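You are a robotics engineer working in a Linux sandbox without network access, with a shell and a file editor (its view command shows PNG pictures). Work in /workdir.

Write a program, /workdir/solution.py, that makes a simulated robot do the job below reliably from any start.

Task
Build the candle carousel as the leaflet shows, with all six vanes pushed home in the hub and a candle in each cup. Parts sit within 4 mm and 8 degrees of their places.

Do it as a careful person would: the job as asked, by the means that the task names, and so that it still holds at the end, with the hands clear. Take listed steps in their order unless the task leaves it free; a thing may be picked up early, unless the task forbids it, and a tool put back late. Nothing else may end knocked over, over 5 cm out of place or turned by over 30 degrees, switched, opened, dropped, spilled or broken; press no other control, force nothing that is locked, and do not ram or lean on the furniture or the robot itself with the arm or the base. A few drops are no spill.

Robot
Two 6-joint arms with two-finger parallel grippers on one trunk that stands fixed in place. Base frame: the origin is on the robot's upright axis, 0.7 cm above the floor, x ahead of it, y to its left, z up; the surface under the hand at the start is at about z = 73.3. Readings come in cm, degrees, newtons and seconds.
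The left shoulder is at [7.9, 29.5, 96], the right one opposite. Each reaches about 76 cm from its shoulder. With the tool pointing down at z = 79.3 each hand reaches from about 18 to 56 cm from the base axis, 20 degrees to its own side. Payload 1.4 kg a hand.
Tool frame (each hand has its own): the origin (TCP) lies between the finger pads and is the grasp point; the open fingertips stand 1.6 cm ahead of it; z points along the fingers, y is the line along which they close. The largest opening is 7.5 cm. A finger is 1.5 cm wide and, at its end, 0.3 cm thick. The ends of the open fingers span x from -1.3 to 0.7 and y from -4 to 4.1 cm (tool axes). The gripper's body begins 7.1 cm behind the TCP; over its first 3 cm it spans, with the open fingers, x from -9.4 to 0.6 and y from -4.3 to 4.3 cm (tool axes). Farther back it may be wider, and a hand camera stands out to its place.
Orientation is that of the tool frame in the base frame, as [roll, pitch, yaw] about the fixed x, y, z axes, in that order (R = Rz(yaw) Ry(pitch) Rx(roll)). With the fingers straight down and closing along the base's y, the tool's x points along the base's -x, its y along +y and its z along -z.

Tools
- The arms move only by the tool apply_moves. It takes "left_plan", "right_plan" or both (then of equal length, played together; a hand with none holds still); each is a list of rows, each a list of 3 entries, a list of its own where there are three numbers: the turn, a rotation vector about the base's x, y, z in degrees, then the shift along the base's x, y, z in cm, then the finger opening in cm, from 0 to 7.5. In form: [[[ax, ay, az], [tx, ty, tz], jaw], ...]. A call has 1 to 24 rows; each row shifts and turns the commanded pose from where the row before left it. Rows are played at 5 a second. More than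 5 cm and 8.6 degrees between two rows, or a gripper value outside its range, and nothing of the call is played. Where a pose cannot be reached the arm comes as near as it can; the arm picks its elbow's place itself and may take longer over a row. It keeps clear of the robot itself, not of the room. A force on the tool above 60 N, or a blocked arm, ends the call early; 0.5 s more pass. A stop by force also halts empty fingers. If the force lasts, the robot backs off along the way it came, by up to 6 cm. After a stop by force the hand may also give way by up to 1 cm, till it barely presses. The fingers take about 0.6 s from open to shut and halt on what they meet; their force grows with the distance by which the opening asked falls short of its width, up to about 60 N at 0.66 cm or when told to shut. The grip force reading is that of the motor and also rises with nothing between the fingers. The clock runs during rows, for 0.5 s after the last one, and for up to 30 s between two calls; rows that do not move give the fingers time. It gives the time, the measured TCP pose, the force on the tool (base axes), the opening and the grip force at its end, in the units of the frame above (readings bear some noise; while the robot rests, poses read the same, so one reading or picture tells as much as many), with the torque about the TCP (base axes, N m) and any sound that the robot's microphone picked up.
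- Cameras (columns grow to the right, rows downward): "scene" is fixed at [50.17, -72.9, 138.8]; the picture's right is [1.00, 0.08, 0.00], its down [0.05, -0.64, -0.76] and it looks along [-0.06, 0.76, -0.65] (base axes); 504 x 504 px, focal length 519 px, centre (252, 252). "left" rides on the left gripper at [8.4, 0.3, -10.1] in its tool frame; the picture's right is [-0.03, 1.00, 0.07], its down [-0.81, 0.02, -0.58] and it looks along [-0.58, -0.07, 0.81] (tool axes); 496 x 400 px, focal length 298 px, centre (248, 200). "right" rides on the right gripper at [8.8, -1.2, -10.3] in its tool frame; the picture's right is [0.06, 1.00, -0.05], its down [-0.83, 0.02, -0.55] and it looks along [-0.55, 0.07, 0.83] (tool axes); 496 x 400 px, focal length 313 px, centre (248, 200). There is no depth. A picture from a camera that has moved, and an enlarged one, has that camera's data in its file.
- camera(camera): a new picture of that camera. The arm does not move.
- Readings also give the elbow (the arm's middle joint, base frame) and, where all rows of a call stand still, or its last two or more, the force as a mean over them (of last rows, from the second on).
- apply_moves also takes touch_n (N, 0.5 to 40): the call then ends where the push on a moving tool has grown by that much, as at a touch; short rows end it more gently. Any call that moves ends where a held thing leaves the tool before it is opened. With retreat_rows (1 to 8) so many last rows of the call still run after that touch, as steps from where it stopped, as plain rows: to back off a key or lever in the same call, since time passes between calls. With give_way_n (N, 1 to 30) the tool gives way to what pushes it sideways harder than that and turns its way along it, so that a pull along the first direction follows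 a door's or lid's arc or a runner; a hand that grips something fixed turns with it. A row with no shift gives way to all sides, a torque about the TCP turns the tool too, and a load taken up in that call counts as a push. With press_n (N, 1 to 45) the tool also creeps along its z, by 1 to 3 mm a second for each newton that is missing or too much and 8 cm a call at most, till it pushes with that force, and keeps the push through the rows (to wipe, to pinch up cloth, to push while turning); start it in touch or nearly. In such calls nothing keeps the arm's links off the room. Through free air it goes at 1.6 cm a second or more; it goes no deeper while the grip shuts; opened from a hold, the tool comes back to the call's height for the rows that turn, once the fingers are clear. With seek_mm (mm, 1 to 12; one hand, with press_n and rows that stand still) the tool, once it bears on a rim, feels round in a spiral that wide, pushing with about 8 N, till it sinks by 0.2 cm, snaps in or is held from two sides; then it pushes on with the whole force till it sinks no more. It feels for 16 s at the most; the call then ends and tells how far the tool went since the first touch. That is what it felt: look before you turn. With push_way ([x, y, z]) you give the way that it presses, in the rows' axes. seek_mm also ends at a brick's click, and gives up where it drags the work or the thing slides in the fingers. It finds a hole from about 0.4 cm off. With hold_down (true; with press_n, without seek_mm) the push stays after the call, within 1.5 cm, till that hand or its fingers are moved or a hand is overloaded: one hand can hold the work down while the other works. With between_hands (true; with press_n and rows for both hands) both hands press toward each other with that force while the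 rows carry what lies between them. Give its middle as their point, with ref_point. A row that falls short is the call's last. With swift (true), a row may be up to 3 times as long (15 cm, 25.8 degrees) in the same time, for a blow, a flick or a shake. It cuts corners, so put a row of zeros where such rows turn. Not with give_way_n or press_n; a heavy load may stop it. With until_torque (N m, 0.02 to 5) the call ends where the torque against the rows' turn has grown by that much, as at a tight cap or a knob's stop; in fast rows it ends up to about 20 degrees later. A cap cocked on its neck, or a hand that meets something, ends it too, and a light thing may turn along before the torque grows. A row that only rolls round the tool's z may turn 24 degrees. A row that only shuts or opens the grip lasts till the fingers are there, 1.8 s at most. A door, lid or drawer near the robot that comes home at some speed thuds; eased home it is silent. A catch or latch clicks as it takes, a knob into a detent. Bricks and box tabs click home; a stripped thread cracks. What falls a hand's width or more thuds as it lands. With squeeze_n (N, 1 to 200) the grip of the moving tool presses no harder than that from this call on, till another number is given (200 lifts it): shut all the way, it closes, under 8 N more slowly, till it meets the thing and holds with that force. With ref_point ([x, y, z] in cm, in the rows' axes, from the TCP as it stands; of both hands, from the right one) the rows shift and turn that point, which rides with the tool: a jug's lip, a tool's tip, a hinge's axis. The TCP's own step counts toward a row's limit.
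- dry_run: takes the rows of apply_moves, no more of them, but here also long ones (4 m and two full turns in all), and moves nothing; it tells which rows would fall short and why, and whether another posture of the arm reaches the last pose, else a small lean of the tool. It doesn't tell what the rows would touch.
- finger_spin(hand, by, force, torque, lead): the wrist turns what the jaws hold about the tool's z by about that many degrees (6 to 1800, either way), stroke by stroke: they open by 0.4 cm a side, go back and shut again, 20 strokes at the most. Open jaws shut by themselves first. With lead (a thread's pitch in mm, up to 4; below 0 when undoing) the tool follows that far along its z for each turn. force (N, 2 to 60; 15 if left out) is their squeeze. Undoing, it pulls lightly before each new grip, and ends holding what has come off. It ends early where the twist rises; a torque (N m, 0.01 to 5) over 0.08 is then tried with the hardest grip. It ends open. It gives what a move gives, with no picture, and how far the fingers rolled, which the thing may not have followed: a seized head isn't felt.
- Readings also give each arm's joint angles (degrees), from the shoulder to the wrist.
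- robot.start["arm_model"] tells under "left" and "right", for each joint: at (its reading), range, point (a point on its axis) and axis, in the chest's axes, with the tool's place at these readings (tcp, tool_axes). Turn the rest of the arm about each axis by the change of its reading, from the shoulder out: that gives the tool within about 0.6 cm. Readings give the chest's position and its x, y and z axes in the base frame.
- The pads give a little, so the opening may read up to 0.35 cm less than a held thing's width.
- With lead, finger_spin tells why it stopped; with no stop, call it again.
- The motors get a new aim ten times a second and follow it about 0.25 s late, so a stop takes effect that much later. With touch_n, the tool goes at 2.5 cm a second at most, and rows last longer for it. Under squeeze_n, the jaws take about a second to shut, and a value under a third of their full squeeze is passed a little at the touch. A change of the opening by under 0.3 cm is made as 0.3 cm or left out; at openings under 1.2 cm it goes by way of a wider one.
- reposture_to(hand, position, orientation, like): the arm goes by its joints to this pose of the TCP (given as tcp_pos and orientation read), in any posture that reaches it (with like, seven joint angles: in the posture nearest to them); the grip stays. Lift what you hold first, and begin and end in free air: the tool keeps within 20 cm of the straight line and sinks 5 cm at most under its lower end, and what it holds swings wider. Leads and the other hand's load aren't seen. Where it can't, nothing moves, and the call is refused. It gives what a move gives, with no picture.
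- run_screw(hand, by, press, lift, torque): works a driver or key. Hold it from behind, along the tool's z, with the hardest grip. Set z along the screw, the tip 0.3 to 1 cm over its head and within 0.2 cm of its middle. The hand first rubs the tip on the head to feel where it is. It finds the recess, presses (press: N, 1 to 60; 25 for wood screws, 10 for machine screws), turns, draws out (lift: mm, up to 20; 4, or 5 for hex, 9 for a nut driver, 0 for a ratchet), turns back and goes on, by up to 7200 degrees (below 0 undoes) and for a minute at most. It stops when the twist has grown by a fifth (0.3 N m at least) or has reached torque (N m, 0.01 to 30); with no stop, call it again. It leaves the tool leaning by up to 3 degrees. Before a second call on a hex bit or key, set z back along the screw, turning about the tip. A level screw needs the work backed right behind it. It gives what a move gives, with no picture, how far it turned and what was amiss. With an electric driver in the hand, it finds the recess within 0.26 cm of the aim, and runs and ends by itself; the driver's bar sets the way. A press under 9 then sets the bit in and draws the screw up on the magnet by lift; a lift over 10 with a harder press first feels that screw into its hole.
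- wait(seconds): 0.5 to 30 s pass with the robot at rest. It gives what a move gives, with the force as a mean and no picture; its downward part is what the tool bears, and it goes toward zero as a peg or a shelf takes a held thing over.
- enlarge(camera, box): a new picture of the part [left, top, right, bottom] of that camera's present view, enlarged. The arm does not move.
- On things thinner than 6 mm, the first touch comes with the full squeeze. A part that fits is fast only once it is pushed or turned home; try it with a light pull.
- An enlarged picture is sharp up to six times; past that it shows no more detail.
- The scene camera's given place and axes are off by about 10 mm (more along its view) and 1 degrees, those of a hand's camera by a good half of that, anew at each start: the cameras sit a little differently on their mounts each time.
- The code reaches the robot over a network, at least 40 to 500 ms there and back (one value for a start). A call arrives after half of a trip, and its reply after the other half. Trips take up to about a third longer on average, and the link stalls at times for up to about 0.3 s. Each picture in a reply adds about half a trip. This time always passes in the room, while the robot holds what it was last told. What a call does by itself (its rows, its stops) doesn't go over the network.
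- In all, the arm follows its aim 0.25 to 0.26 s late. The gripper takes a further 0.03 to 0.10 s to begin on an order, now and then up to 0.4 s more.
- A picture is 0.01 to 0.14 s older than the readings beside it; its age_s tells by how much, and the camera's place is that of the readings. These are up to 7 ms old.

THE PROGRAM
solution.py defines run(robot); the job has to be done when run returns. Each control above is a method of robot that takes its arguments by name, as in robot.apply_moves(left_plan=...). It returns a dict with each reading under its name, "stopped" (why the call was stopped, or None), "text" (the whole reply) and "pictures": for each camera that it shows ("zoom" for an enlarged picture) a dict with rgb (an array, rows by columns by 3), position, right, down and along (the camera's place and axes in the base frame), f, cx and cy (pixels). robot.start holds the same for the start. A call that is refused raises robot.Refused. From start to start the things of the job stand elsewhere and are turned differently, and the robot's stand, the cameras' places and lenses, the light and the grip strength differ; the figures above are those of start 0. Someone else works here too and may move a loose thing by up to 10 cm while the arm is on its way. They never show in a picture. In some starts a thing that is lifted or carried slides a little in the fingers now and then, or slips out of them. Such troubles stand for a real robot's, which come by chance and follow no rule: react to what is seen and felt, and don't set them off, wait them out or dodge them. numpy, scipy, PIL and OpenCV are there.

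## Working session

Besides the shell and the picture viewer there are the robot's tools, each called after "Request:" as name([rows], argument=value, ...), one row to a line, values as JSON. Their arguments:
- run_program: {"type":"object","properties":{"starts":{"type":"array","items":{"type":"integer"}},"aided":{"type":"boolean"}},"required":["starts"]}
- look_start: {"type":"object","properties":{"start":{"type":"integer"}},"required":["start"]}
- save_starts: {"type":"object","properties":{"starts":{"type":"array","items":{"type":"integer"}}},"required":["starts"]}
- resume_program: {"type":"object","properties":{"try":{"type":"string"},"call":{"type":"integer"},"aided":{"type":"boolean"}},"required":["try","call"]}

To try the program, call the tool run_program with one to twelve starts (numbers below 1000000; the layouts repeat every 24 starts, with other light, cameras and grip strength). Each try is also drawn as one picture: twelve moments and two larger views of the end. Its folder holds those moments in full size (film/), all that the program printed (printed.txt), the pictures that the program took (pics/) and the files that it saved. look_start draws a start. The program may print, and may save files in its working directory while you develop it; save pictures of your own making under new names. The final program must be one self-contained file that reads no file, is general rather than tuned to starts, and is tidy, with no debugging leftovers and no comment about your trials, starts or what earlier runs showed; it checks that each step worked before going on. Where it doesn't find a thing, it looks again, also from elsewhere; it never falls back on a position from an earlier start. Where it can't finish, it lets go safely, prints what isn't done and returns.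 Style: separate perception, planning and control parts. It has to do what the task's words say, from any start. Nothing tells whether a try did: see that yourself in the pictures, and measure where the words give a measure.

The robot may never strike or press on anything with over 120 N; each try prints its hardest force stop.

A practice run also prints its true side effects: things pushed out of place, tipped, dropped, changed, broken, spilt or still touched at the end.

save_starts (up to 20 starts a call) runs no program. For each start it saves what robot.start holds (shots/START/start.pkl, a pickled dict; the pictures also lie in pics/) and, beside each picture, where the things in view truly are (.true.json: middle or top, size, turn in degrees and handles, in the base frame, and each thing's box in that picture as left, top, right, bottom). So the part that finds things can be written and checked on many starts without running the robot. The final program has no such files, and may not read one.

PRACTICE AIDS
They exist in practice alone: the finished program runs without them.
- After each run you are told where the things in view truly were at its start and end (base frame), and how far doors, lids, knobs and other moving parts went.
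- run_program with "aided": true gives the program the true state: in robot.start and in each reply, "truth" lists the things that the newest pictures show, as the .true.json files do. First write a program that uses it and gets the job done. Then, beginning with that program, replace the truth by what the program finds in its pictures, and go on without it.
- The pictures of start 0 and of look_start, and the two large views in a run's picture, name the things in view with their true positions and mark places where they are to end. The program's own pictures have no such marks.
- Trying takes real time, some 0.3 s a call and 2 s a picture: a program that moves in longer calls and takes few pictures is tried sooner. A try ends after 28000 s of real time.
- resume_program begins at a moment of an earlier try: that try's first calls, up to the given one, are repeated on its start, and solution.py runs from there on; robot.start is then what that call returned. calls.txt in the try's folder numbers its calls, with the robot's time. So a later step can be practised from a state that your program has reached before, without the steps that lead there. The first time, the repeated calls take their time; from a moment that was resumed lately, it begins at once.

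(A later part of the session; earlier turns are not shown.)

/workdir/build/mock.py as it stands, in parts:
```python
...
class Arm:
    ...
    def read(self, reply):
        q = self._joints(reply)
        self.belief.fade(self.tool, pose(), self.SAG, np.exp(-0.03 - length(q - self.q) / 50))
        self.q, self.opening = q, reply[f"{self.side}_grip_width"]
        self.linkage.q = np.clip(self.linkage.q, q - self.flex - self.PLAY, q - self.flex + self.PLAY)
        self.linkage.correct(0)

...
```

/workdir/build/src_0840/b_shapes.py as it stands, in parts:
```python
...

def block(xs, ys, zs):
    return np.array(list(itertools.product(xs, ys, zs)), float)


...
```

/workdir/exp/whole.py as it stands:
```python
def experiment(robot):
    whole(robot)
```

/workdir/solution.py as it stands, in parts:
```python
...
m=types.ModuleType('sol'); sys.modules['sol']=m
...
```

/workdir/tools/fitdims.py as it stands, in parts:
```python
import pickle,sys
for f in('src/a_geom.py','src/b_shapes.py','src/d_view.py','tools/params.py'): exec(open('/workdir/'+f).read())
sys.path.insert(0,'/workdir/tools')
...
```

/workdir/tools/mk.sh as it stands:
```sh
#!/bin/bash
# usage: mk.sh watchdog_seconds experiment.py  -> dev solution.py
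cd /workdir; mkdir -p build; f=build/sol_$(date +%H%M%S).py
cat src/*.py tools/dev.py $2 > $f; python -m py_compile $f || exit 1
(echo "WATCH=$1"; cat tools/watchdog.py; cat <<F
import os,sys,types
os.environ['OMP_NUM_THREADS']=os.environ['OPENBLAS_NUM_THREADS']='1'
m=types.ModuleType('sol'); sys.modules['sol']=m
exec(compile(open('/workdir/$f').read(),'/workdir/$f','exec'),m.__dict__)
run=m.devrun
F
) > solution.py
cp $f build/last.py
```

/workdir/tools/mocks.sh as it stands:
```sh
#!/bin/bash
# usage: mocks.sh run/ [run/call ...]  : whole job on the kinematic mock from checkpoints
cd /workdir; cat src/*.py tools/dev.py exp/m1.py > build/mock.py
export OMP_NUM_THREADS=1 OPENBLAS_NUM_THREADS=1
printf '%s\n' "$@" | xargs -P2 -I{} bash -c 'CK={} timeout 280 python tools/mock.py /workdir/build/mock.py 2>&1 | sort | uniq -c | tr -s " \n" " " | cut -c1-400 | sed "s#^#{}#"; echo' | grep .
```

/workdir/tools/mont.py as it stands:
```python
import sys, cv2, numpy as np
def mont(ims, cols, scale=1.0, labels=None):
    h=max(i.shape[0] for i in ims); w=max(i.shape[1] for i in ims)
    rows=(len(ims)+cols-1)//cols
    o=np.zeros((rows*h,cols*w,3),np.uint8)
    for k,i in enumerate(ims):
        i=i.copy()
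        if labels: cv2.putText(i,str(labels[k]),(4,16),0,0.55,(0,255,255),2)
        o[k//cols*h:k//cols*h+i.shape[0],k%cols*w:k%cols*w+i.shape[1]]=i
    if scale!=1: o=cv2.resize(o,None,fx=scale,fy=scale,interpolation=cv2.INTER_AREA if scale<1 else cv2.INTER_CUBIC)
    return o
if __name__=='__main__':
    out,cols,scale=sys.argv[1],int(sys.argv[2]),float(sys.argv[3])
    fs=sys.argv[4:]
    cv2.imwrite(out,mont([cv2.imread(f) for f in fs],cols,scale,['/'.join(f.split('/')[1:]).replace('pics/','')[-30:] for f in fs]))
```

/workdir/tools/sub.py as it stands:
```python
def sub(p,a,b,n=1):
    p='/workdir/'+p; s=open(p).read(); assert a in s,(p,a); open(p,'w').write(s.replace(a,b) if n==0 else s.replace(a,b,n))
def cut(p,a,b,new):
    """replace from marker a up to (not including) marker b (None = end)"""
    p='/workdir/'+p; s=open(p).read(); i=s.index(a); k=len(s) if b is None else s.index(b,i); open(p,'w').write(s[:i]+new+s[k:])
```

```bash
cd /workdir && cat > /tmp/e1.py <<'E'
exec(open('/workdir/tools/sub.py').read())
sub('src/b_shapes.py','''def block(xs, ys, zs):
    return np.array(list(itertools.product(xs, ys, zs)), float)''','''def block(*values):
    return np.array(list(itertools.product(*values)), float)''')
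E
python /tmp/e1.py; timeout 560 tools/mocks.sh 027_start6/ 027_start3/;  grep -E "TROUBLE|PLAN|TAKE|RESULT" /tmp/mock/027_start6/log.txt | cut -c1-200 | head -14; tools/mk.sh 5400 exp/whole.sh 2>/dev/null; tools/mk.sh 6000 exp/whole.py; timeout 200 python tools/pre.py
```

```text
027_start3/ 1 built 1 rows 5075 pics 343 
027_start6/ 1 built 1 rows 5530 pics 347 
53 0s  PLAN 0.1 left relay None 0.2s
53 0s  TAKE left turntable [50.9  17.21 83.14] cost 0.0 tilt 25 yaw -17 [ 0  0 15] [-0.33  0.    0.56]
68 7s  PLAN 7.1 left relay None 6.5s
68 7s  TAKE left candle [35.13 35.77 76.38] cost 0.0 tilt 20 yaw 0 [0.  0.  3.3] [-0.33  0.    0.56]
78 9s  PLAN 1.2 right relay None 0.8s
78 9s  TAKE right candle [34.54 15.59 76.68] cost 0.0 tilt 25 yaw 48 [0.  0.  3.3] [-0.33  0.    0.56]
99 11s  PLAN 0.9 left relay None 0.5s
99 11s  TAKE left candle [36.38 40.89 75.37] cost 0.0 tilt 20 yaw 24 [0.  0.  3.3] [-0.33  0.    0.56]
119 12s  PLAN 0.7 left relay None 0.3s
119 12s  TAKE left candle [44.84 38.87 76.44] cost 0.0 tilt 15 yaw 24 [0.  0.  3.3] [-0.33  0.    0.56]
135 15s  PLAN 8.6 left relay None 2.0s
135 15s  TAKE left candle [56.07 36.92 76.52] cost 4.8 tilt 50 yaw -73 [0.  0.  3.3] [-0.12  0.    1.12]
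152 17s  PLAN 0.4 left relay None 0.2s
152 17s  TAKE left post [54.36 29.06 82.09] cost 0.2 tilt 35 yaw 0 [ 0  0 13] [-0.33  0.    0.56]
missing [] [True, True, True] True
mount diff [ 0.01  0.   -0.02 -0.    0.    0.  ]
```

Request:
run_program(starts=[12,13,14,15,16,17], aided=true)

```text
start 12: the program ran to its end; ended at 2246 s after 1221 calls; force stops 0; side effects: none; picture: runs/030_start12/film.png
truly, at the start (base frame, cm): carousel turntable middle [50.4, 28.2, 84.1], turned -177.0 degrees; carousel post middle [51.6, 43.3, 83.2], turned 69.0 degrees; carousel post middle [52.1, 37.6, 83.2], turned 136.0 degrees; carousel bridge middle [34.2, 12.9, 75.4], turned 93.0 degrees; vane hub middle [38.6, 26.9, 77.2], turned 104.0 degrees; carousel vane middle [34.5, -12.8, 75.5], turned -45.0 degrees; carousel vane middle [46.6, -11.6, 76.7], turned 99.0 degrees; carousel vane middle [62.7, -9.7, 74.7], turned -87.0 degrees; carousel vane middle [35.2, -24.0, 76.0], turned 172.0 degrees; carousel vane middle [47.9, -25.5, 76.7], turned 78.0 degrees; carousel vane middle [56.1, -23.5, 76.7], turned -85.0 degrees; carousel candle middle [36.8, 41.2, 77.5], turned -9.0 degrees; carousel candle middle [51.7, 47.9, 77.5], turned 86.0 degrees; carousel candle middle [46.1, 47.2, 77.5], turned -66.0 degrees; carousel candle middle [29.5, 17.4, 77.5], turned 155.0 degrees
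truly, at the end (base frame, cm): carousel turntable middle [47.2, 7.7, 86.1], turned -89.0 degrees; carousel post middle [46.9, 14.7, 83.3], turned 27.0 degrees; carousel post middle [47.5, 1.0, 83.3], turned 94.0 degrees; carousel bridge middle [47.2, 7.5, 90.6], turned 91.0 degrees; vane hub middle [47.2, 7.2, 95.6], turned -21.0 degrees; carousel vane middle [40.8, 9.7, 94.5], turned 159.0 degrees; carousel vane middle [48.2, 0.0, 92.7], turned -83.0 degrees; carousel vane middle [46.2, 14.0, 94.8], turned 99.0 degrees; carousel vane middle [34.7, -6.2, 75.4], turned -148.0 degrees; carousel vane middle [41.9, 3.0, 94.1], turned -141.0 degrees; carousel vane middle [53.6, 4.7, 94.4], turned -21.0 degrees; carousel candle middle [53.4, 3.6, 79.4], turned -84.0 degrees; carousel candle middle [41.5, 2.9, 79.4], turned -108.0 degrees; carousel candle middle [41.0, 12.7, 79.4], turned -90.0 degrees; carousel candle middle [52.7, 13.5, 79.4], turned 171.0 degrees
Setback: the candle is not home.
Setback: the candle is not home.
Setback: the candle or its seat is out of sight.
Setback: the candle or its seat is out of sight.
Setback: the candle or its seat is out of sight.
Setback: the candle is not home.
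Setback: the candle or its seat is out of sight.
Setback: the fingers did not close on the vane.
Setback: the fingers did not close on the vane.
Setback: the hands find no place to pass the vane.
Setback: there is no way to grasp a vane.
Setback: the hands find no place to pass the vane.
Setback: there is no way to grasp a vane.
Setback: the fingers do not get to the vane.
Setback: there is no way to grasp a bridge.
Setback: there is no way to grasp a bridge.
Setback: there is no way to grasp a bridge.
Setback: there is no way to grasp a bridge.
Setback: there is no way to grasp a bridge.
['bridge', 'vane', 'vane']

start 13: the program ran to its end; ended at 1566 s after 1010 calls; force stops 0; side effects: fir bridge is still touched; picture: runs/030_start13/film.png
truly, at the start (base frame, cm): carousel turntable middle [47.8, 31.2, 83.6], turned 102.0 degrees; carousel post middle [57.2, 42.4, 82.6], turned -36.0 degrees; carousel post middle [56.6, 36.7, 82.6], turned 165.0 degrees; carousel bridge middle [33.2, 16.1, 74.9], turned 82.0 degrees; vane hub middle [37.3, 32.4, 76.6], turned 113.0 degrees; carousel vane middle [34.3, -7.4, 76.1], turned -93.0 degrees; carousel vane middle [27.8, 4.9, 74.0], turned -92.0 degrees; carousel vane middle [55.1, -6.6, 75.3], turned -4.0 degrees; carousel vane middle [30.6, -24.1, 74.9], turned -67.0 degrees; carousel vane middle [41.2, -23.3, 76.1], turned -96.0 degrees; carousel vane middle [49.8, -24.2, 76.1], turned -96.0 degrees; carousel candle middle [51.4, 36.7, 76.9], turned 150.0 degrees; carousel candle middle [32.9, 37.9, 76.9], turned -126.0 degrees; carousel candle middle [32.1, 50.7, 76.0], turned 122.0 degrees; carousel project board middle [44.3, 8.6, 74.7], turned -96.0 degrees; carousel base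 middle [47.2, 8.3, 75.9], turned -96.0 degrees
truly, at the end (base frame, cm): carousel turntable middle [27.2, -56.6, 96.0], turned 111.0 degrees; carousel post middle [52.8, 8.3, 82.7], turned -58.0 degrees; carousel post middle [43.3, -27.2, 75.1], turned -1.0 degrees; carousel bridge middle [28.1, -57.7, 103.6], turned -49.0 degrees; vane hub middle [28.5, -58.3, 106.4], turned 47.0 degrees; carousel vane middle [33.1, -53.1, 105.6], turned 46.0 degrees; carousel vane middle [27.8, 4.9, 74.0], turned -93.0 degrees; carousel vane middle [56.1, -8.6, 75.0], turned -4.0 degrees; carousel vane middle [35.3, -14.6, 74.9], turned -149.0 degrees; carousel vane middle [34.9, -59.5, 104.0], turned -12.0 degrees; carousel vane middle [30.1, -64.5, 103.6], turned -74.0 degrees; carousel candle middle [46.5, 7.8, 78.9], turned 115.0 degrees; carousel candle middle [58.1, 5.1, 78.8], turned 56.0 degrees; carousel candle middle [44.3, -1.8, 78.9], turned -116.0 degrees; carousel candle middle [55.9, -4.6, 78.8], turned 15.0 degrees
Setback: the candle or its seat is out of sight.
Setback: the candle is not home.
Setback: the candle or its seat is out of sight.
Setback: the candle or its seat is out of sight.
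Setback: the fingers do not get to the candle.
Setback: the candle is not home.
Setback: the candle or its seat is out of sight.
Setback: the candle is not home.
Setback: the fingers did not close on the vane.
Setback: the left arm was stopped on its way.
Setback: the vane is not where it was.
Setback: there is no way to grasp a bridge.
Setback: the bridge can't be seated as it is held.
Setback: the right arm finds no free way.
Setback: the right arm finds no free way.
Setback: the right arm finds no free way.
['bridge', 'hub', 'vane', 'vane', 'vane']

start 14: the program ran to its end; ended at 1980 s after 1247 calls; force stops 1, the hardest at 269 N; side effects: none; picture: runs/030_start14/film.png
truly, at the start (base frame, cm): carousel turntable middle [52.8, 16.1, 85.2], turned -36.0 degrees; carousel post middle [55.1, 34.2, 84.2], turned 6.0 degrees; carousel post middle [55.2, 28.4, 84.2], turned -73.0 degrees; carousel bridge middle [34.1, -3.7, 76.3], turned -66.0 degrees; vane hub middle [35.3, 17.6, 78.1], turned -44.0 degrees; carousel vane middle [36.7, -23.0, 76.4], turned 163.0 degrees; carousel vane middle [50.2, -19.9, 76.3], turned 55.0 degrees; carousel vane middle [61.6, -22.3, 76.3], turned -79.0 degrees; carousel vane middle [35.1, -39.5, 76.3], turned 95.0 degrees; carousel vane middle [47.3, -34.3, 77.6], turned -88.0 degrees; carousel vane middle [56.7, -40.1, 76.3], turned 51.0 degrees; carousel candle middle [59.7, 18.5, 78.4], turned 102.0 degrees; carousel candle middle [48.6, 33.7, 78.4], turned -150.0 degrees; carousel candle middle [58.3, 23.6, 78.4], turned 41.0 degrees; carousel candle middle [48.2, 38.9, 78.4], turned 164.0 degrees; carousel project board middle [46.4, -1.6, 76.1], turned -88.0 degrees
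truly, at the end (base frame, cm): carousel turntable middle [49.3, -1.1, 87.2], turned 15.0 degrees; carousel post middle [49.4, 5.4, 84.3], turned -19.0 degrees; carousel post middle [49.9, -8.8, 84.3], turned -72.0 degrees; carousel bridge middle [49.2, -1.0, 89.1], turned -112.0 degrees; vane hub middle [38.7, -3.0, 78.0], turned 94.0 degrees; carousel vane middle [50.2, -19.9, 76.3], turned 55.0 degrees; carousel vane middle [63.2, -22.2, 75.6], turned -91.0 degrees; carousel vane middle [44.2, 1.3, 79.2], turned 34.0 degrees; carousel vane middle [44.6, -5.1, 81.3], turned -21.0 degrees; carousel vane middle [37.9, 4.1, 77.5], turned 94.0 degrees; carousel candle middle [55.8, -6.5, 80.3], turned 57.0 degrees; carousel candle middle [43.6, -7.0, 80.4], turned 166.0 degrees; carousel candle middle [34.7, 6.4, 78.4], turned -101.0 degrees; carousel candle middle [55.4, 3.7, 80.4], turned 137.0 degrees
Setback: the candle is not where it was.
Setback: the vane has moved.
Setback: the bridge is not home.
Setback: the right arm was stopped on its way.
Setback: the fingers did not close on the candle.
Setback: the candle can't be seated as it is held.
Setback: there is no way to grasp a candle.
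Setback: the candle does not go in.
Setback: the candle or its seat is out of sight.
['candle', 'candle', 'bridge', 'hub', 'vane', 'vane', 'vane', 'vane', 'vane', 'vane']

start 15: the program ran to its end; ended at 793 s after 337 calls; force stops 0; side effects: fir post0 is still touched; fir candle2 is still touched; picture: runs/030_start15/film.png
truly, at the start (base frame, cm): carousel turntable middle [50.0, 27.8, 83.9], turned 172.0 degrees; carousel post middle [54.3, 43.5, 82.9], turned 83.0 degrees; carousel post middle [54.1, 37.9, 82.9], turned -88.0 degrees; carousel bridge middle [30.5, 6.4, 75.4], turned -83.0 degrees; vane hub middle [38.6, 33.3, 77.1], turned -152.0 degrees; carousel vane middle [28.3, -9.1, 75.3], turned -34.0 degrees; carousel vane middle [43.3, -12.3, 75.4], turned 51.0 degrees; carousel vane middle [51.6, -9.4, 76.6], turned 95.0 degrees; carousel vane middle [34.1, -21.2, 76.6], turned 88.0 degrees; carousel vane middle [41.7, -28.5, 75.3], turned -79.0 degrees; carousel vane middle [50.9, -21.8, 76.6], turned -92.0 degrees; carousel candle middle [60.9, 50.6, 76.5], turned 92.0 degrees; carousel candle middle [29.7, 48.9, 76.5], turned 156.0 degrees; carousel candle middle [56.6, 41.1, 77.4], turned -104.0 degrees; carousel candle middle [32.3, 45.9, 77.4], turned 6.0 degrees
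truly, at the end (base frame, cm): carousel turntable middle [46.2, 9.8, 85.8], turned 158.0 degrees; carousel post middle [54.3, 43.5, 82.9], turned 79.0 degrees; carousel post middle [54.1, 37.9, 82.9], turned -88.0 degrees; carousel bridge middle [30.5, 6.4, 75.4], turned -83.0 degrees; vane hub middle [38.6, 33.3, 77.1], turned -152.0 degrees; carousel vane middle [28.0, -9.1, 75.2], turned -34.0 degrees; carousel vane middle [43.3, -12.3, 75.4], turned 51.0 degrees; carousel vane middle [51.6, -9.4, 76.6], turned 94.0 degrees; carousel vane middle [34.1, -21.2, 76.6], turned 88.0 degrees; carousel vane middle [41.7, -28.5, 75.3], turned -79.0 degrees; carousel vane middle [50.9, -21.8, 76.6], turned -92.0 degrees; carousel candle middle [40.3, 5.2, 79.3], turned 35.0 degrees; carousel candle middle [52.2, 14.4, 79.2], turned -122.0 degrees; carousel candle middle [56.6, 41.2, 80.6], turned -103.0 degrees; carousel candle middle [51.6, 4.8, 79.3], turned -37.0 degrees; carousel leaflet middle [73.0, 18.2, 87.2], turned -93.0 degrees
Setback: the candle is not home.
Setback: the candle or its seat is out of sight.
Setback: the left arm finds no free way.
Setback: the left arm finds no free way.
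Setback: the left arm finds no free way.
Setback: the left arm finds no free way.
Setback: the left arm finds no free way.
Setback: the left arm finds no free way.
Setback: the left arm finds no free way.
Setback: the left arm finds no free way.
['candle', 'post', 'post', 'bridge', 'hub', 'vane', 'vane', 'vane', 'vane', 'vane', 'vane']

start 16: the program ran to its end; ended at 522 s after 328 calls; force stops 0; side effects: fir stage is still touched; fir foot hangs over the edge; picture: runs/030_start16/film.png
truly, at the start (base frame, cm): carousel turntable middle [55.1, 20.9, 84.7], turned 164.0 degrees; carousel post middle [56.1, 41.8, 83.7], turned 52.0 degrees; carousel post middle [56.7, 36.0, 83.7], turned 120.0 degrees; carousel bridge middle [33.9, 19.0, 75.8], turned 71.0 degrees; vane hub middle [43.5, 25.1, 77.6], turned -131.0 degrees; carousel vane middle [41.0, -11.2, 77.0], turned -168.0 degrees; carousel vane middle [51.5, -13.1, 77.1], turned -85.0 degrees; carousel vane middle [58.2, -10.4, 76.0], turned -81.0 degrees; carousel vane middle [43.6, -25.7, 77.1], turned -93.0 degrees; carousel vane middle [52.8, -27.2, 77.1], turned -85.0 degrees; carousel vane middle [62.7, -29.5, 75.9], turned -176.0 degrees; carousel candle middle [41.3, 42.8, 77.9], turned -129.0 degrees; carousel candle middle [65.4, 13.5, 77.1], turned -21.0 degrees; carousel candle middle [61.9, 30.2, 77.9], turned 156.0 degrees; carousel candle middle [48.7, 48.4, 77.1], turned 172.0 degrees
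truly, at the end (base frame, cm): carousel turntable middle [26.6, -54.3, 99.0], turned 58.0 degrees; carousel post middle [56.1, 41.8, 83.7], turned 52.0 degrees; carousel post middle [56.7, 36.0, 83.7], turned 120.0 degrees; carousel bridge middle [33.9, 19.0, 75.8], turned 71.0 degrees; vane hub middle [43.5, 25.1, 77.6], turned -131.0 degrees; carousel vane middle [40.9, -16.2, 75.9], turned -84.0 degrees; carousel vane middle [51.5, -13.1, 77.1], turned -85.0 degrees; carousel vane middle [58.2, -10.4, 76.0], turned -81.0 degrees; carousel vane middle [43.9, -25.7, 77.2], turned -112.0 degrees; carousel vane middle [52.8, -27.2, 77.1], turned -85.0 degrees; carousel vane middle [62.7, -29.5, 75.9], turned -176.0 degrees; carousel candle middle [37.8, -2.2, 80.6], turned 154.0 degrees; carousel candle middle [65.4, 13.5, 77.1], turned -21.0 degrees; carousel candle middle [61.9, 30.2, 77.9], turned 156.0 degrees; carousel candle middle [35.2, -12.3, 79.8], turned 154.0 degrees
Setback: the candle or its seat is out of sight.
Setback: the candle can't be seated as it is held.
Setback: there is no way to grasp a candle.
Setback: the turntable or its seat is out of sight.
Setback: the turntable or its seat is out of sight.
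Setback: the turntable or its seat is out of sight.
Setback: the turntable or its seat is out of sight.
Setback: the turntable or its seat is out of sight.
['turntable', 'candle', 'candle', 'candle', 'candle', 'post', 'post', 'bridge', 'hub', 'vane', 'vane', 'vane', 'vane', 'vane', 'vane']

start 17: the program ran to its end; ended at 1609 s after 1122 calls; force stops 0; side effects: none; picture: runs/030_start17/film.png
truly, at the start (base frame, cm): carousel turntable middle [59.7, 19.7, 84.7], turned -47.0 degrees; carousel post middle [62.5, 36.6, 83.7], turned -90.0 degrees; carousel post middle [62.1, 31.0, 83.7], turned 63.0 degrees; carousel bridge middle [38.6, 2.4, 76.0], turned 67.0 degrees; vane hub middle [46.1, 23.2, 77.8], turned -39.0 degrees; carousel vane middle [33.4, -21.0, 75.6], turned -85.0 degrees; carousel vane middle [49.5, -15.3, 77.3], turned -94.0 degrees; carousel vane middle [58.0, -15.8, 77.3], turned -94.0 degrees; carousel vane middle [38.2, -32.9, 76.0], turned -29.0 degrees; carousel vane middle [48.5, -29.0, 77.3], turned -94.0 degrees; carousel vane middle [57.3, -30.3, 77.3], turned 66.0 degrees; carousel candle middle [38.8, 34.1, 78.1], turned -11.0 degrees; carousel candle middle [37.5, 44.8, 77.2], turned 157.0 degrees; carousel candle middle [60.6, 43.9, 77.2], turned 14.0 degrees; carousel candle middle [40.9, 17.5, 78.1], turned 4.0 degrees
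truly, at the end (base frame, cm): carousel turntable middle [50.6, 3.4, 86.6], turned 0.0 degrees; carousel post middle [51.4, 10.1, 83.8], turned -122.0 degrees; carousel post middle [50.1, -3.5, 83.8], turned 51.0 degrees; carousel bridge middle [50.3, 3.4, 91.0], turned 85.0 degrees; vane hub middle [49.9, 3.6, 96.0], turned 89.0 degrees; carousel vane middle [31.6, -20.8, 75.3], turned -91.0 degrees; carousel vane middle [45.9, -15.2, 76.2], turned -90.0 degrees; carousel vane middle [50.1, 10.3, 94.6], turned 90.0 degrees; carousel vane middle [35.9, -32.7, 76.0], turned -30.0 degrees; carousel vane middle [44.1, 0.2, 94.5], turned -151.0 degrees; carousel vane middle [44.2, 6.9, 94.4], turned 150.0 degrees; carousel candle middle [44.9, -1.1, 80.0], turned -57.0 degrees; carousel candle middle [57.6, 7.5, 80.0], turned 95.0 degrees; carousel candle middle [45.8, 8.7, 80.2], turned -51.0 degrees; carousel candle middle [56.4, -2.3, 80.0], turned -20.0 degrees
Setback: the candle or its seat is out of sight.
Setback: the fingers do not get to the vane.
Setback: the fingers did not close on the vane.
Setback: the fingers did not close on the vane.
Setback: the fingers did not close on the vane.
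Setback: the fingers did not close on the vane.
Setback: the fingers did not close on the vane.
Setback: the fingers did not close on the vane.
Setback: the vane does not go in.
Setback: the vane has moved.
Setback: the vane is not where it was.
Setback: the fingers do not get to the vane.
Setback: there is no way to grasp a bridge.
Setback: there is no way to grasp a bridge.
Setback: there is no way to grasp a bridge.
Setback: the left arm finds no free way.
Setback: there is no way to grasp a bridge.
['bridge', 'vane', 'vane', 'vane']
```

```bash
cd /workdir; tail -1 runs/030_start1*/log.txt; grep -nE "CHECKPOINT|TROUBLE" runs/030_start16/log.txt | cut -c1-170 | head -20; awk '/before candle/{c++} c==1' runs/030_start16/log.txt | cut -c1-190 | head -70
```

```text
162:53 92s CHECKPOINT before turntable scale 1.0140
216:93 159s CHECKPOINT before candle scale 1.0142
275:141 297s CHECKPOINT before candle scale 1.0137
330:196 426s TROUBLE the candle or its seat is out of sight ['step', 'fit_from_above', 'press_home', 'press', 'observe']
331:196 426s CHECKPOINT stock scale 1.0144
336:200 431s CHECKPOINT before candle scale 1.0144
353:222 465s TROUBLE the candle can't be seated as it is held ['step', 'fit_from_above']
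354:222 465s CHECKPOINT stock scale 1.0142
357:224 467s CHECKPOINT before candle scale 1.0142
362:228 501s TROUBLE there is no way to grasp a candle ['step', 'fit_from_above', 'fetch', '<lambda>', 'plan_fetch']
363:228 501s CHECKPOINT stock scale 1.0142
469:261 587s CHECKPOINT before turntable scale 1.0143
495:279 626s TROUBLE the turntable or its seat is out of sight ['step', 'fit_from_above', 'start_in', 'observe']
496:279 626s CHECKPOINT stock scale 1.0141
521:288 637s CHECKPOINT before turntable scale 1.0142
542:298 654s TROUBLE the turntable or its seat is out of sight ['step', 'fit_from_above', 'start_in', 'enter', 'observe']
543:298 654s CHECKPOINT stock scale 1.0146
547:300 656s CHECKPOINT before turntable scale 1.0149
557:304 665s TROUBLE the turntable or its seat is out of sight ['step', 'fit_from_above', 'start_in', 'observe']
558:304 665s CHECKPOINT stock scale 1.0148
93 159s CHECKPOINT before candle scale 1.0142
93 160s  PLAN 3.5 left relay None 1.5s
93 160s  TAKE left candle [48.04 48.45 77.09] cost 0.7 tilt 46 yaw 24 [0.  0.  3.3] [-0.33  0.    0.56]
95 166s    glide left 3 [47.54 48.02 82.79] q [ 23.  25. 122. -13.  -1.  -1.] err [-0.07 -0.21  0.09 -0.13  0.16 -0.16]
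96 167s     see left candle True q0.97 n100 s3 [0.61 0.05 0.08 0.41 0.24 0.26]
97 168s    glide left 1 [47.14 48.5  79.5 ] q [ 24.  30. 123. -20.  -0.  -0.] err [-0.01  0.32 -0.46 -0.13  0.04 -0.31]
98 169s     see left candle True q1.00 n98 s3 [ 0.07 -0.06 -0.07 -0.3   0.16  0.16]
99 170s    glide left 1 [47.2  48.52 77.91] q [ 24.  33. 123. -23.  -0.  -0.] err [ 0.04 -0.02  0.09 -0.53 -0.07  0.07]
99 170s    steer 0 True 1.0->1.0 [ 0.02  0.16  0.02  0.14 -0.31  0.1 ]
100 171s     see left candle True q0.98 n98 s1 [-0.01 -0.03 -0.    0.37 -0.91  0.18]
100 171s    steer 0 True 1.0->1.0 [ 0.03  0.16 -0.01 -0.01  0.06 -0.61]
100 171s   * tool grasping [-0.03 -0.16  0.01  0.01 -0.06  0.61] base [-0.03 -0.04] F [0.0, -0.5, 0.2] [-0.3, -0.3, -0.5]
101 173s    grip 0 1.65 32.6
102 177s    glide left 1 [47.12 48.48 81.04] q [ 24.  27. 122. -16.  -0.  -1.] err [ 0.04 -0.5   0.14  0.05  0.01  0.09]
103 177s     regain left candle True from 0.98 [ 0.07 -0.1  -0.03 -0.    0.58 -0.66]
104 178s     see scene base True q0.85 n218 s1 [ 0.01 -0.05 -0.03  0.02 -0.01  0.1 ]
107 222s    glide left 3 [57.72  0.62 83.63] q [-36.  68.  38.  46.  37. -53.] err [ 0.38 -0.18  0.96 -0.07 -0.33  0.52]
108 222s     see left base True q0.90 n119 s8 [ 0.11  0.18  0.06  0.37  0.38 -0.49]
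108 222s     see left candle True q1.00 n60 s0 [-0.02  0.02 -0.01 -0.47 -0.7  -0.09]
109 223s     see right base True q0.76 n342 s2 [ 0.02 -0.07 -0.08  0.23 -0.17  0.  ]
109 223s     see right candle True q1.00 n46 s1 [-0.06 -0.02  0.02 -0.36  0.35 -0.4 ]
110 226s    glide left 1 [57.58  0.85 82.95] q [-36.  69.  36.  48.  36. -53.] err [ 0.07  0.07  0.52 -0.33 -0.28 -0.09]
111 227s    steer 1 True 1.8->0.5 [ 0.08  0.1   0.   -0.34 -0.03  0.16]
112 228s     regain left base True from 0.70 [-0.21 -0.37  0.07 -0.02  0.02 -0.28]
112 228s     see left base True q0.89 n112 s2 [-0.29  0.01 -0.32  0.23 -0.33 -0.03]
112 228s     see left candle True q0.98 n61 s1 [-0.01 -0.01 -0.06 -0.31 -3.27  0.67]
113 229s     regain right base False from 0.66 
113 229s     see right base True q0.72 n335 s16 [-0.07  0.05  0.37  0.13  0.18 -0.1 ]
113 229s     see right candle True q1.00 n45 s4 [-0.01  0.07  0.03 -0.01 -0.72  0.23]
119 240s    steer 6 True 7.1->1.0 [-0.5   0.32 -1.89  1.38  1.21  2.62]
120 243s    glide left 1 [57.93  0.53 82.93] q [-36.  71.  32.  49.  36. -54.] err [-0.1  -0.16  1.8  -0.7   0.    0.  ]
120 243s   * candle at 0.25 [ 0.5  -0.32  1.16 -1.06 -0.72 -2.62] base [ 0.17 -0.1 ] F [-1.8, 1.8, 0.2] [-0.7, 0.0, -0.6]
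121 244s     see left base True q0.92 n117 s1 [-0.02 -0.03 -0.01  0.21 -0.05 -0.1 ]
121 244s     see left candle True q1.00 n62 s0 [ 0.   -0.   -0.02 -0.19 -0.65  0.16]
122 245s     see right base True q0.78 n340 s5 [-0.   -0.07  0.16  0.19  0.02 -0.06]
122 245s     see right candle True q1.00 n48 s8 [ 0.1  -0.08 -0.04  0.14 -0.42  0.59]
126 253s    steer 4 True 3.3->0.7 [-0.63  0.45 -2.67  1.55  1.29  2.56]
127 257s    glide left 1 [57.75  0.75 81.81] q [-36.  74.  29.  52.  36. -55.] err [0.   0.12 0.2  0.3  0.   0.  ]
127 257s   * candle at -0.4 [ 0.17 -0.11  0.07 -0.3   0.53 -2.54] base [ 0.14 -0.08] F [-4.6, 3.7, 0.7] [-0.2, 0.1, -0.6]
129 265s     see left base True q0.88 n104 s16 [-0.22  0.38  0.21 -0.01  0.21 -0.17]
129 265s     see left candle True q0.93 n44 s2 [-0.02 -0.01 -0.12  2.35 -2.68  0.26]
130 266s     see right base True q0.83 n312 s7 [ 0.28 -0.06  0.12  0.12 -0.07  0.03]
130 266s     see right candle True q0.89 n35 s2 [-0.08 -0.02  0.03 -1.15 -2.03 -0.7 ]
130 266s   * candle shaken [-0.08  0.01 -0.16 -0.86  0.73 -4.32] base [0.16 0.07] F [-2.6, 3.0, 1.3] [0.3, 0.0, -0.8]
132 275s     see left base True q0.94 n93 s9 [ 0.18 -0.14 -0.07  0.13  0.14  0.22]
132 275s     see left candle True q1.00 n27 s1 [ 0.03  0.06  0.11  1.53  0.27 -0.23]
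133 276s     see right base True q0.85 n289 s3 [-0.12 -0.01  0.05  0.08 -0.07 -0.09]
133 276s   * candle pushed 2 [-0.04  0.    2.48] [ 0.    0.   -0.04 -1.04  2.25 -0.  ] base [ 0.03 -0.01] F [-7.0, 6.4, 0.4] [-0.5, 0.4, -0.4]
135 284s     see left base True q0.88 n91 s12 [ 0.09 -0.25 -0.04  0.34  0.11 -0.12]
135 284s     see left candle True q1.00 n25 s1 [ 0.02  0.05  0.16  1.1  -1.09  0.08]
136 285s     see right base True q0.82 n290 s4 [-0.16 -0.02  0.02  0.05 -0.15 -0.03]
136 285s   * candle pushed 5 [0.02 0.16 1.79] [ 0.13  0.08  0.02 -0.35  1.75 -0.  ] base [-0.01 -0.03] F [4.5, -4.7, 6.9] [-0.9, 0.0, -1.0]
138 294s    grip 3.36 3.34 0.1
139 296s    glide left 1 [54.5  -0.73 83.96] q [-40.  67.  37.  54.  41. -62.] err [-0.13 -0.68 -0.45 -0.05  0.35  0.08]
140 296s     see left base True q0.93 n100 s2 [ 0.07  0.02 -0.07  0.23  0.   -0.07]
140 296s     see left candle True q1.00 n66 s2 [-0.06 -0.18  0.15 -2.06 -0.03  0.17]
141 297s     see right base True q0.88 n301 s1 [-0.03 -0.02 -0.01  0.09 -0.01 -0.02]
141 297s     see right candle True q0.98 n44 s2 [ 0.16 -0.01 -0.15 -0.75 -2.03 -0.25]
141 297s   * candle released [0.01 0.04 1.47] [ 0.03  0.02  0.01  1.1  -0.97 -0.  ] base [-0.04 -0.06] F [4.4, -3.8, -0.4] [-0.3, 0.0, -0.7]tail: option used in invalid context -- 1
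```

```bash
cd /workdir && cat > tools/lg.sh <<'E'
#!/bin/bash
# usage: lg.sh run from to [regex-exclude]   compact log between call numbers
awk -v a=$2 -v b=$3 '$1>=a && $1<=b' /workdir/runs/$1/log.txt | sed -E 's/^([0-9]+) [0-9]+s +/\1 /; s/ base \[[^]]*\] F.*//; s/ +/ /g; s/\[ /[/g; s/ \]/]/g; s/ err \[.*//' | grep -vE "${4:-^$}" | cut -c1-170
E
chmod +x tools/lg.sh; for s in 12 13 14 15 16 17; do tail -n1 runs/030_start$s/log.txt; done; tools/lg.sh 030_start16 176 261 "glide|steer" | head -120
```

```text
1221 3914s END cpu 153 wait 3762
1010 3136s END cpu 232 wait 2906
1247 3550s END cpu 262 wait 3292
337 2017s END cpu 452 wait 1561
328 734s END cpu 94 wait 638
1122 3120s END cpu 124 wait 2996
183 * candle at -0.4 [-0.21 0.06 -0.52 0.56 0.62 -4.25]
185 see left base True q0.97 n150 s9 [-0.03 -0.24 0.11 0.09 -0.05 0.16]
185 regain left candle False from 0.67 
185 see left candle True q0.75 n30 s0 [0.02 0.02 0.03 0.29 0.1 0.33]
186 see right base True q0.93 n319 s1 [-0.11 -0.04 -0.02 0.13 0.1 -0.05]
186 * candle pushed 2 [0.42 0.1 0.56] [0.07 -0.06 0.42 0.56 0.03 -0.]
188 see left base True q0.95 n150 s5 [-0.04 -0.1 0.09 0.14 -0.13 0.03]
188 regain left candle False from 0.67 
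188 see left candle True q0.75 n30 s0 [0. -0.01 0.04 0.64 0.1 -0.17]
189 see right base True q0.92 n320 s1 [-0.05 -0. 0.02 0.06 0.12 -0.02]
189 * candle pushed 5 [0.36 0.13 0.72] [0.1 -0.07 0.36 0.7 0.17 -0.]
191 see left base True q0.95 n146 s0 [-0.08 0.05 0.09 -0.04 -0.23 0.07]
191 see left candle True q0.85 n27 s1 [-0.04 0.07 0.18 -0.44 -0.33 -0.79]
192 see right base True q0.93 n306 s2 [0.04 0.01 0.09 0.08 0.21 -0.07]
192 see right candle None q0.67 n18 s1 [0.05 -0.01 0.02 -0.5 0.27 1.6]
192 * candle pushed 9 [-0.12 0.26 0.67] [0.17 -0.2 -0.12 -0.62 -0.24 0.]
194 see left base True q0.93 n153 s4 [0.08 0.21 -0.03 -0.14 0.12 0.09]
194 see left candle None q0.84 n22 s0 [-0.01 -0.01 0.03 1.13 -0.53 0.14]
195 see right base True q0.93 n308 s1 [0.1 -0.02 0.03 0.07 0.1 -0.03]
196 TROUBLE the candle or its seat is out of sight ['step', 'fit_from_above', 'press_home', 'press', 'observe']
196 CHECKPOINT stock scale 1.0144
197 grip 3.36 3.34 0.1
199 regain left candle True [-0.72 0.44 0.16 2.93 4.59 -9.34]
200 see scene base True q0.85 n313 s0 [-0.01 -0.01 -0.01 -0.01 -0.01 0.06]
200 CHECKPOINT before candle scale 1.0144
200 PLAN 2.3 left relay None 0.7s
200 TAKE left candle [56.68 11.59 79.71] cost 1.2 tilt 50 yaw -26 [0. 0. 3.3] [-0.33 0. 0.56]
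202 see left candle True q0.80 n90 s1 [-0.01 0.1 0.15 0.4 3.4 -0.6]
204 see left candle True q0.84 n95 s2 [0.06 0.04 -0.05 -0.79 -4.08 -0.05]
208 see left candle True q0.78 n96 s2 [-0.04 -0.06 -0.01 -0.03 3.48 -0.]
218 * tool grasping [0.09 0. 0.14 -0.79 0.79 -1.55]
219 grip 0 1.65 33.6
221 regain left candle True from 0.77 [2.18 -1.01 0.69 6.89 14.17 3.89]
222 regain scene base True from 0.22 [-0.99 0.17 0.2 0.14 -0.08 4.01]
222 see scene base True q0.83 n290 s7 [-0.01 0.96 -0.36 0.16 -0.89 -3.96]
222 TROUBLE the candle can't be seated as it is held ['step', 'fit_from_above']
222 CHECKPOINT stock scale 1.0142
223 regain left candle True from 0.80 [-0.04 0.02 0.04 0.87 1.01 1.46]
224 see scene base True q0.83 n284 s5 [0.01 0.01 -0.1 0.15 -0.24 -0.02]
224 CHECKPOINT before candle scale 1.0142
227 grip 3.37 3.38 0.7
228 TROUBLE there is no way to grasp a candle ['step', 'fit_from_above', 'fetch', '<lambda>', 'plan_fetch']
228 CHECKPOINT stock scale 1.0142
228 FORGET candle [40.16 -3.69 81.18]
229 regain scene base False from -0.00 
229 see scene base False q0.00 n201 s0 [0. -0. -0. -0. -0. 0.]
230 regain scene base True from -0.00 [-20. -11.45 -1.46 -0.16 -0.04 -25.3]
232 regain left base False from 0.32 
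232 see left base False q0.32 n354 s1 [-0.16 -0.02 0.11 -0.06 0.24 0.01]
233 regain left base False from 0.32 
234 regain left turntable False from 0.32 
234 see left turntable False q0.40 n382 s26 [-0.45 0.39 0.22 -0.91 1.17 4.65]
234 see left candle True q0.87 n83 s59 [-0.15 0.94 0.1 1.35 10.54 4.8]
236 regain right base False from 0.34 
236 see right base False q0.36 n346 s6 [-0.14 -0.48 -0.14 0.3 1.52 -0.66]
237 regain right base True from 0.34 [-1.88 -10.53 0.53 -0.03 0.13 9.81]
238 regain right turntable False from 0.53 
238 see right turntable False q0.11 n268 s6 [-0.13 0.01 -0.06 -0.27 1.03 2.02]
238 * turntable inspected (False, False) [0.02 0.03 0.21] [0. 0. 0. -0. -0. -0.]
238 * candle inspected (True, None) [0.17 0.07 9.58] [0. 0. 0. 0. -0. 0.]
238 FORGET turntable [28.5 -16.16 86.33]
242 see scene base False q0.33 n208 s6 [0.3 0.15 -0.19 -0.09 -0.09 -0.7]
243 see scene base False q0.17 n206 s8 [0.55 -0.3 -0.19 -0.06 -0.04 -0.16]
243 vet scene base True [0.31, 0.14]
243 see scene post True q0.90 n188 s1 [-0.01 -0. 0. 0.11 -0.17 -0.1]
243 see scene post True q0.90 n189 s0 [-0.02 -0. 0.01 0.04 -0.07 -0.06]
243 see scene hub True q0.83 n223 s0 [0. -0.01 0. 0.05 -0.06 0.04]
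243 see scene bridge True q1.00 n61 s1 [-0.01 0.01 -0.01 0.06 0.02 0.04]
243 see scene vane True q0.88 n248 s1 [0.01 0.01 -0.02 0.22 -0.03 -0.02]
243 see scene vane True q0.92 n237 s0 [0. 0. -0.01 0.13 -0.03 0.02]
243 see scene vane False q0.07 n201 s0 [-0. -0.01 0.01 0. -0. -0.01]
244 regain scene vane False 
244 FORGET vane [40. -11.26 76.79]
244 vet scene vane False [0.1, 0.21]
244 see scene vane True q0.87 n236 s1 [-0. 0.01 -0.01 0.09 -0.02 0.03]
244 see scene vane False q0.35 n206 s0 [0.01 -0.01 0.01 -0.03 0.07 -0.01]
245 regain scene vane True [2.22 -0.48 -0.05 0.79 5.03 -19.23]
245 vet scene vane True [0.85, 0.2]
245 see scene vane True q0.81 n243 s0 [0. 0. -0.01 0.06 0.05 -0.05]
245 see scene candle True q1.00 n98 s0 [-0.01 -0. 0. 0.06 -0.13 0.15]
245 see scene candle True q1.00 n98 s0 [0. 0. 0. -0.1 -0.15 -1.03]
245 see scene vane True q0.89 n246 s0 [-0.02 -0.01 -0.17 0.49 -0.13 0.1]
246 regain scene vane True [0.01 -0.07 -0.69 -2.15 4.55 0.37]
246 vet scene vane True [0.84, 0.3]
246 see scene candle True q1.00 n98 s0 [-0. -0.02 -0.04 0.5 0.07 1.89]
247 regain scene candle True [-0.04 0.02 0.31 -0.79 -0.61 0.17]
247 vet scene candle True [0.93, 0.9]
247 discover scene 15 missing ['turntable']
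247 see scene board True q0.95 n231 s3 [-0.01 -0. -0.03 -0.01 -0.03 -0.01]
251 see left base False q0.29 n205 s8 [-0.64 0.18 0.18 -0.06 -0.16 -0.28]
252 see left base False q0.23 n206 s11 [-0.62 0.18 -0.48 0.29 -0.2 -0.48]
252 vet left base True [0.26, 0.19]
252 see left vane True q0.75 n228 s3 [-0.29 -0.15 0.04 0.15 -0.37 0.05]
252 see left vane True q0.78 n227 s2 [-0.07 -0.01 0.03 -0.03 -0.11 -0.2]
252 see left vane True q0.83 n227 s1 [-0.02 -0.04 0.04 -0.04 -0.13 -0.14]
252 see left vane True q0.67 n80 s0 [0. 0.01 -0.03 -0.01 -0.18 -0.13]
252 see left vane True q0.70 n220 s1 [0.01 0.03 -0.03 -0.08 -0.04 -0.02]
252 see left candle None q0.85 n20 s12 [0.05 0.2 -0.04 -0.02 0.58 -0.02]
252 see left vane True q0.71 n183 s0 [0. 0.03 -0.05 -0.04 0.19 0.15]
252 see left candle True q0.91 n98 s9 [-0.22 1.53 -1.96 0.36 0.33 -0.38]
252 discover left 15 missing ['turntable']
252 see left board True q0.76 n153 s1 [-0.01 0.03 0.04 0.07 0. -0.]
254 see left base False q0.34 n307 s2 [-0.17 0.18 0.22 -0.03 -0.12 0.13]
255 see left base False q0.23 n306 s6 [-0.19 -0.24 -0.45 -0.02 -0.11 -0.16]
255 vet left base True [0.32, 0.2]
255 see left hub True q0.90 n154 s2 [0.04 -0.14 -0.1 0.05 0.23 -0.09]
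255 see left bridge True q0.83 n282 s1 [0.02 0.01 -0.01 -0.24 0.14 0.12]
255 see left vane True q0.74 n227 s3 [-0.01 -0.15 0.16 0.26 0. 0.04]
255 see left vane True q0.79 n227 s0 [-0. -0.01 0.01 0.01 -0.07 -0.02]
255 see left vane True q0.84 n227 s2 [0. -0.04 0.04 0.02 -0.12 -0.05]
255 see left vane True q0.72 n197 s1 [0.01 0.02 -0.04 0.31 -0.12 -0.19]
255 see left vane True q0.71 n220 s1 [0.01 0.02 -0.02 -0.03 -0.08 -0.]
255 see left candle True q0.91 n58 s11 [0.01 0.11 -0.14 -0.13 0.43 0.07]
255 see left vane True q0.70 n197 s1 [0.01 -0.02 0.04 -0.33 -0.22 -0.07]
255 see left candle True q0.89 n98 s1 [-0. -0.01 0.01 0.11 0.13 -0.64]
255 see left turntable True q0.68 n133 s3 [0.04 0.07 0.81 -0.49 -0.38 3.93]
256 regain left turntable False 
256 FORGET turntable [32.21 -12.2 76.72]
256 vet left turntable False lying [0.44, 0.26]
256 see left turntable None q0.78 n18 s0 [0.08 -0.3 -0.22 -0.32 1.53 -1.74]
```

```bash
cd /workdir && cat > tools/ov.sh <<'E'
#!/bin/bash
# usage: ov.sh run cols scale call... -> /tmp/m.png
r=$1; c=$2; s=$3; shift 3; fs=""; for n in "$@"; do fs="$fs $(ls /workdir/runs/$r/o/$(printf %04d $n)_*.jpg | head -1)"; done
python /workdir/tools/mont.py /tmp/m.png $c $s $fs
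E
chmod +x tools/ov.sh; ls runs/030_start16/o | sed -n '60,100p' | tr '\n' ' '; tools/ov.sh 030_start16 3 1 185 186 191 192 194 199
```

```text
0192_right.jpg 0194_left.jpg 0195_right.jpg 0200_scene.jpg 0202_left.jpg 0204_left.jpg 0208_left.jpg 0222_scene.jpg 0224_scene.jpg 0229_scene.jpg 0232_left.jpg 0234_left.jpg 0236_right.jpg 0238_right.jpg 0242_scene.jpg 0243_scene.jpg 0251_left.jpg 0252_left.jpg 0254_left.jpg 0255_left.jpg 0259_left.jpg 0260_left.jpg 0264_right.jpg 0266_right.jpg 0270_right.jpg 0274_scene.jpg 0278_right.jpg 0279_left.jpg 0282_scene.jpg 0287_scene.jpg 0289_scene.jpg 0292_right.jpg 0293_left.jpg 0296_right.jpg 0297_left.jpg 0300_scene.jpg 0301_scene.jpg 0303_right.jpg 0304_left.jpg 0306_scene.jpg 0308_left.jpg ls: cannot access '/workdir/runs/030_start16/o/0199_*.jpg': No such file or directory
```

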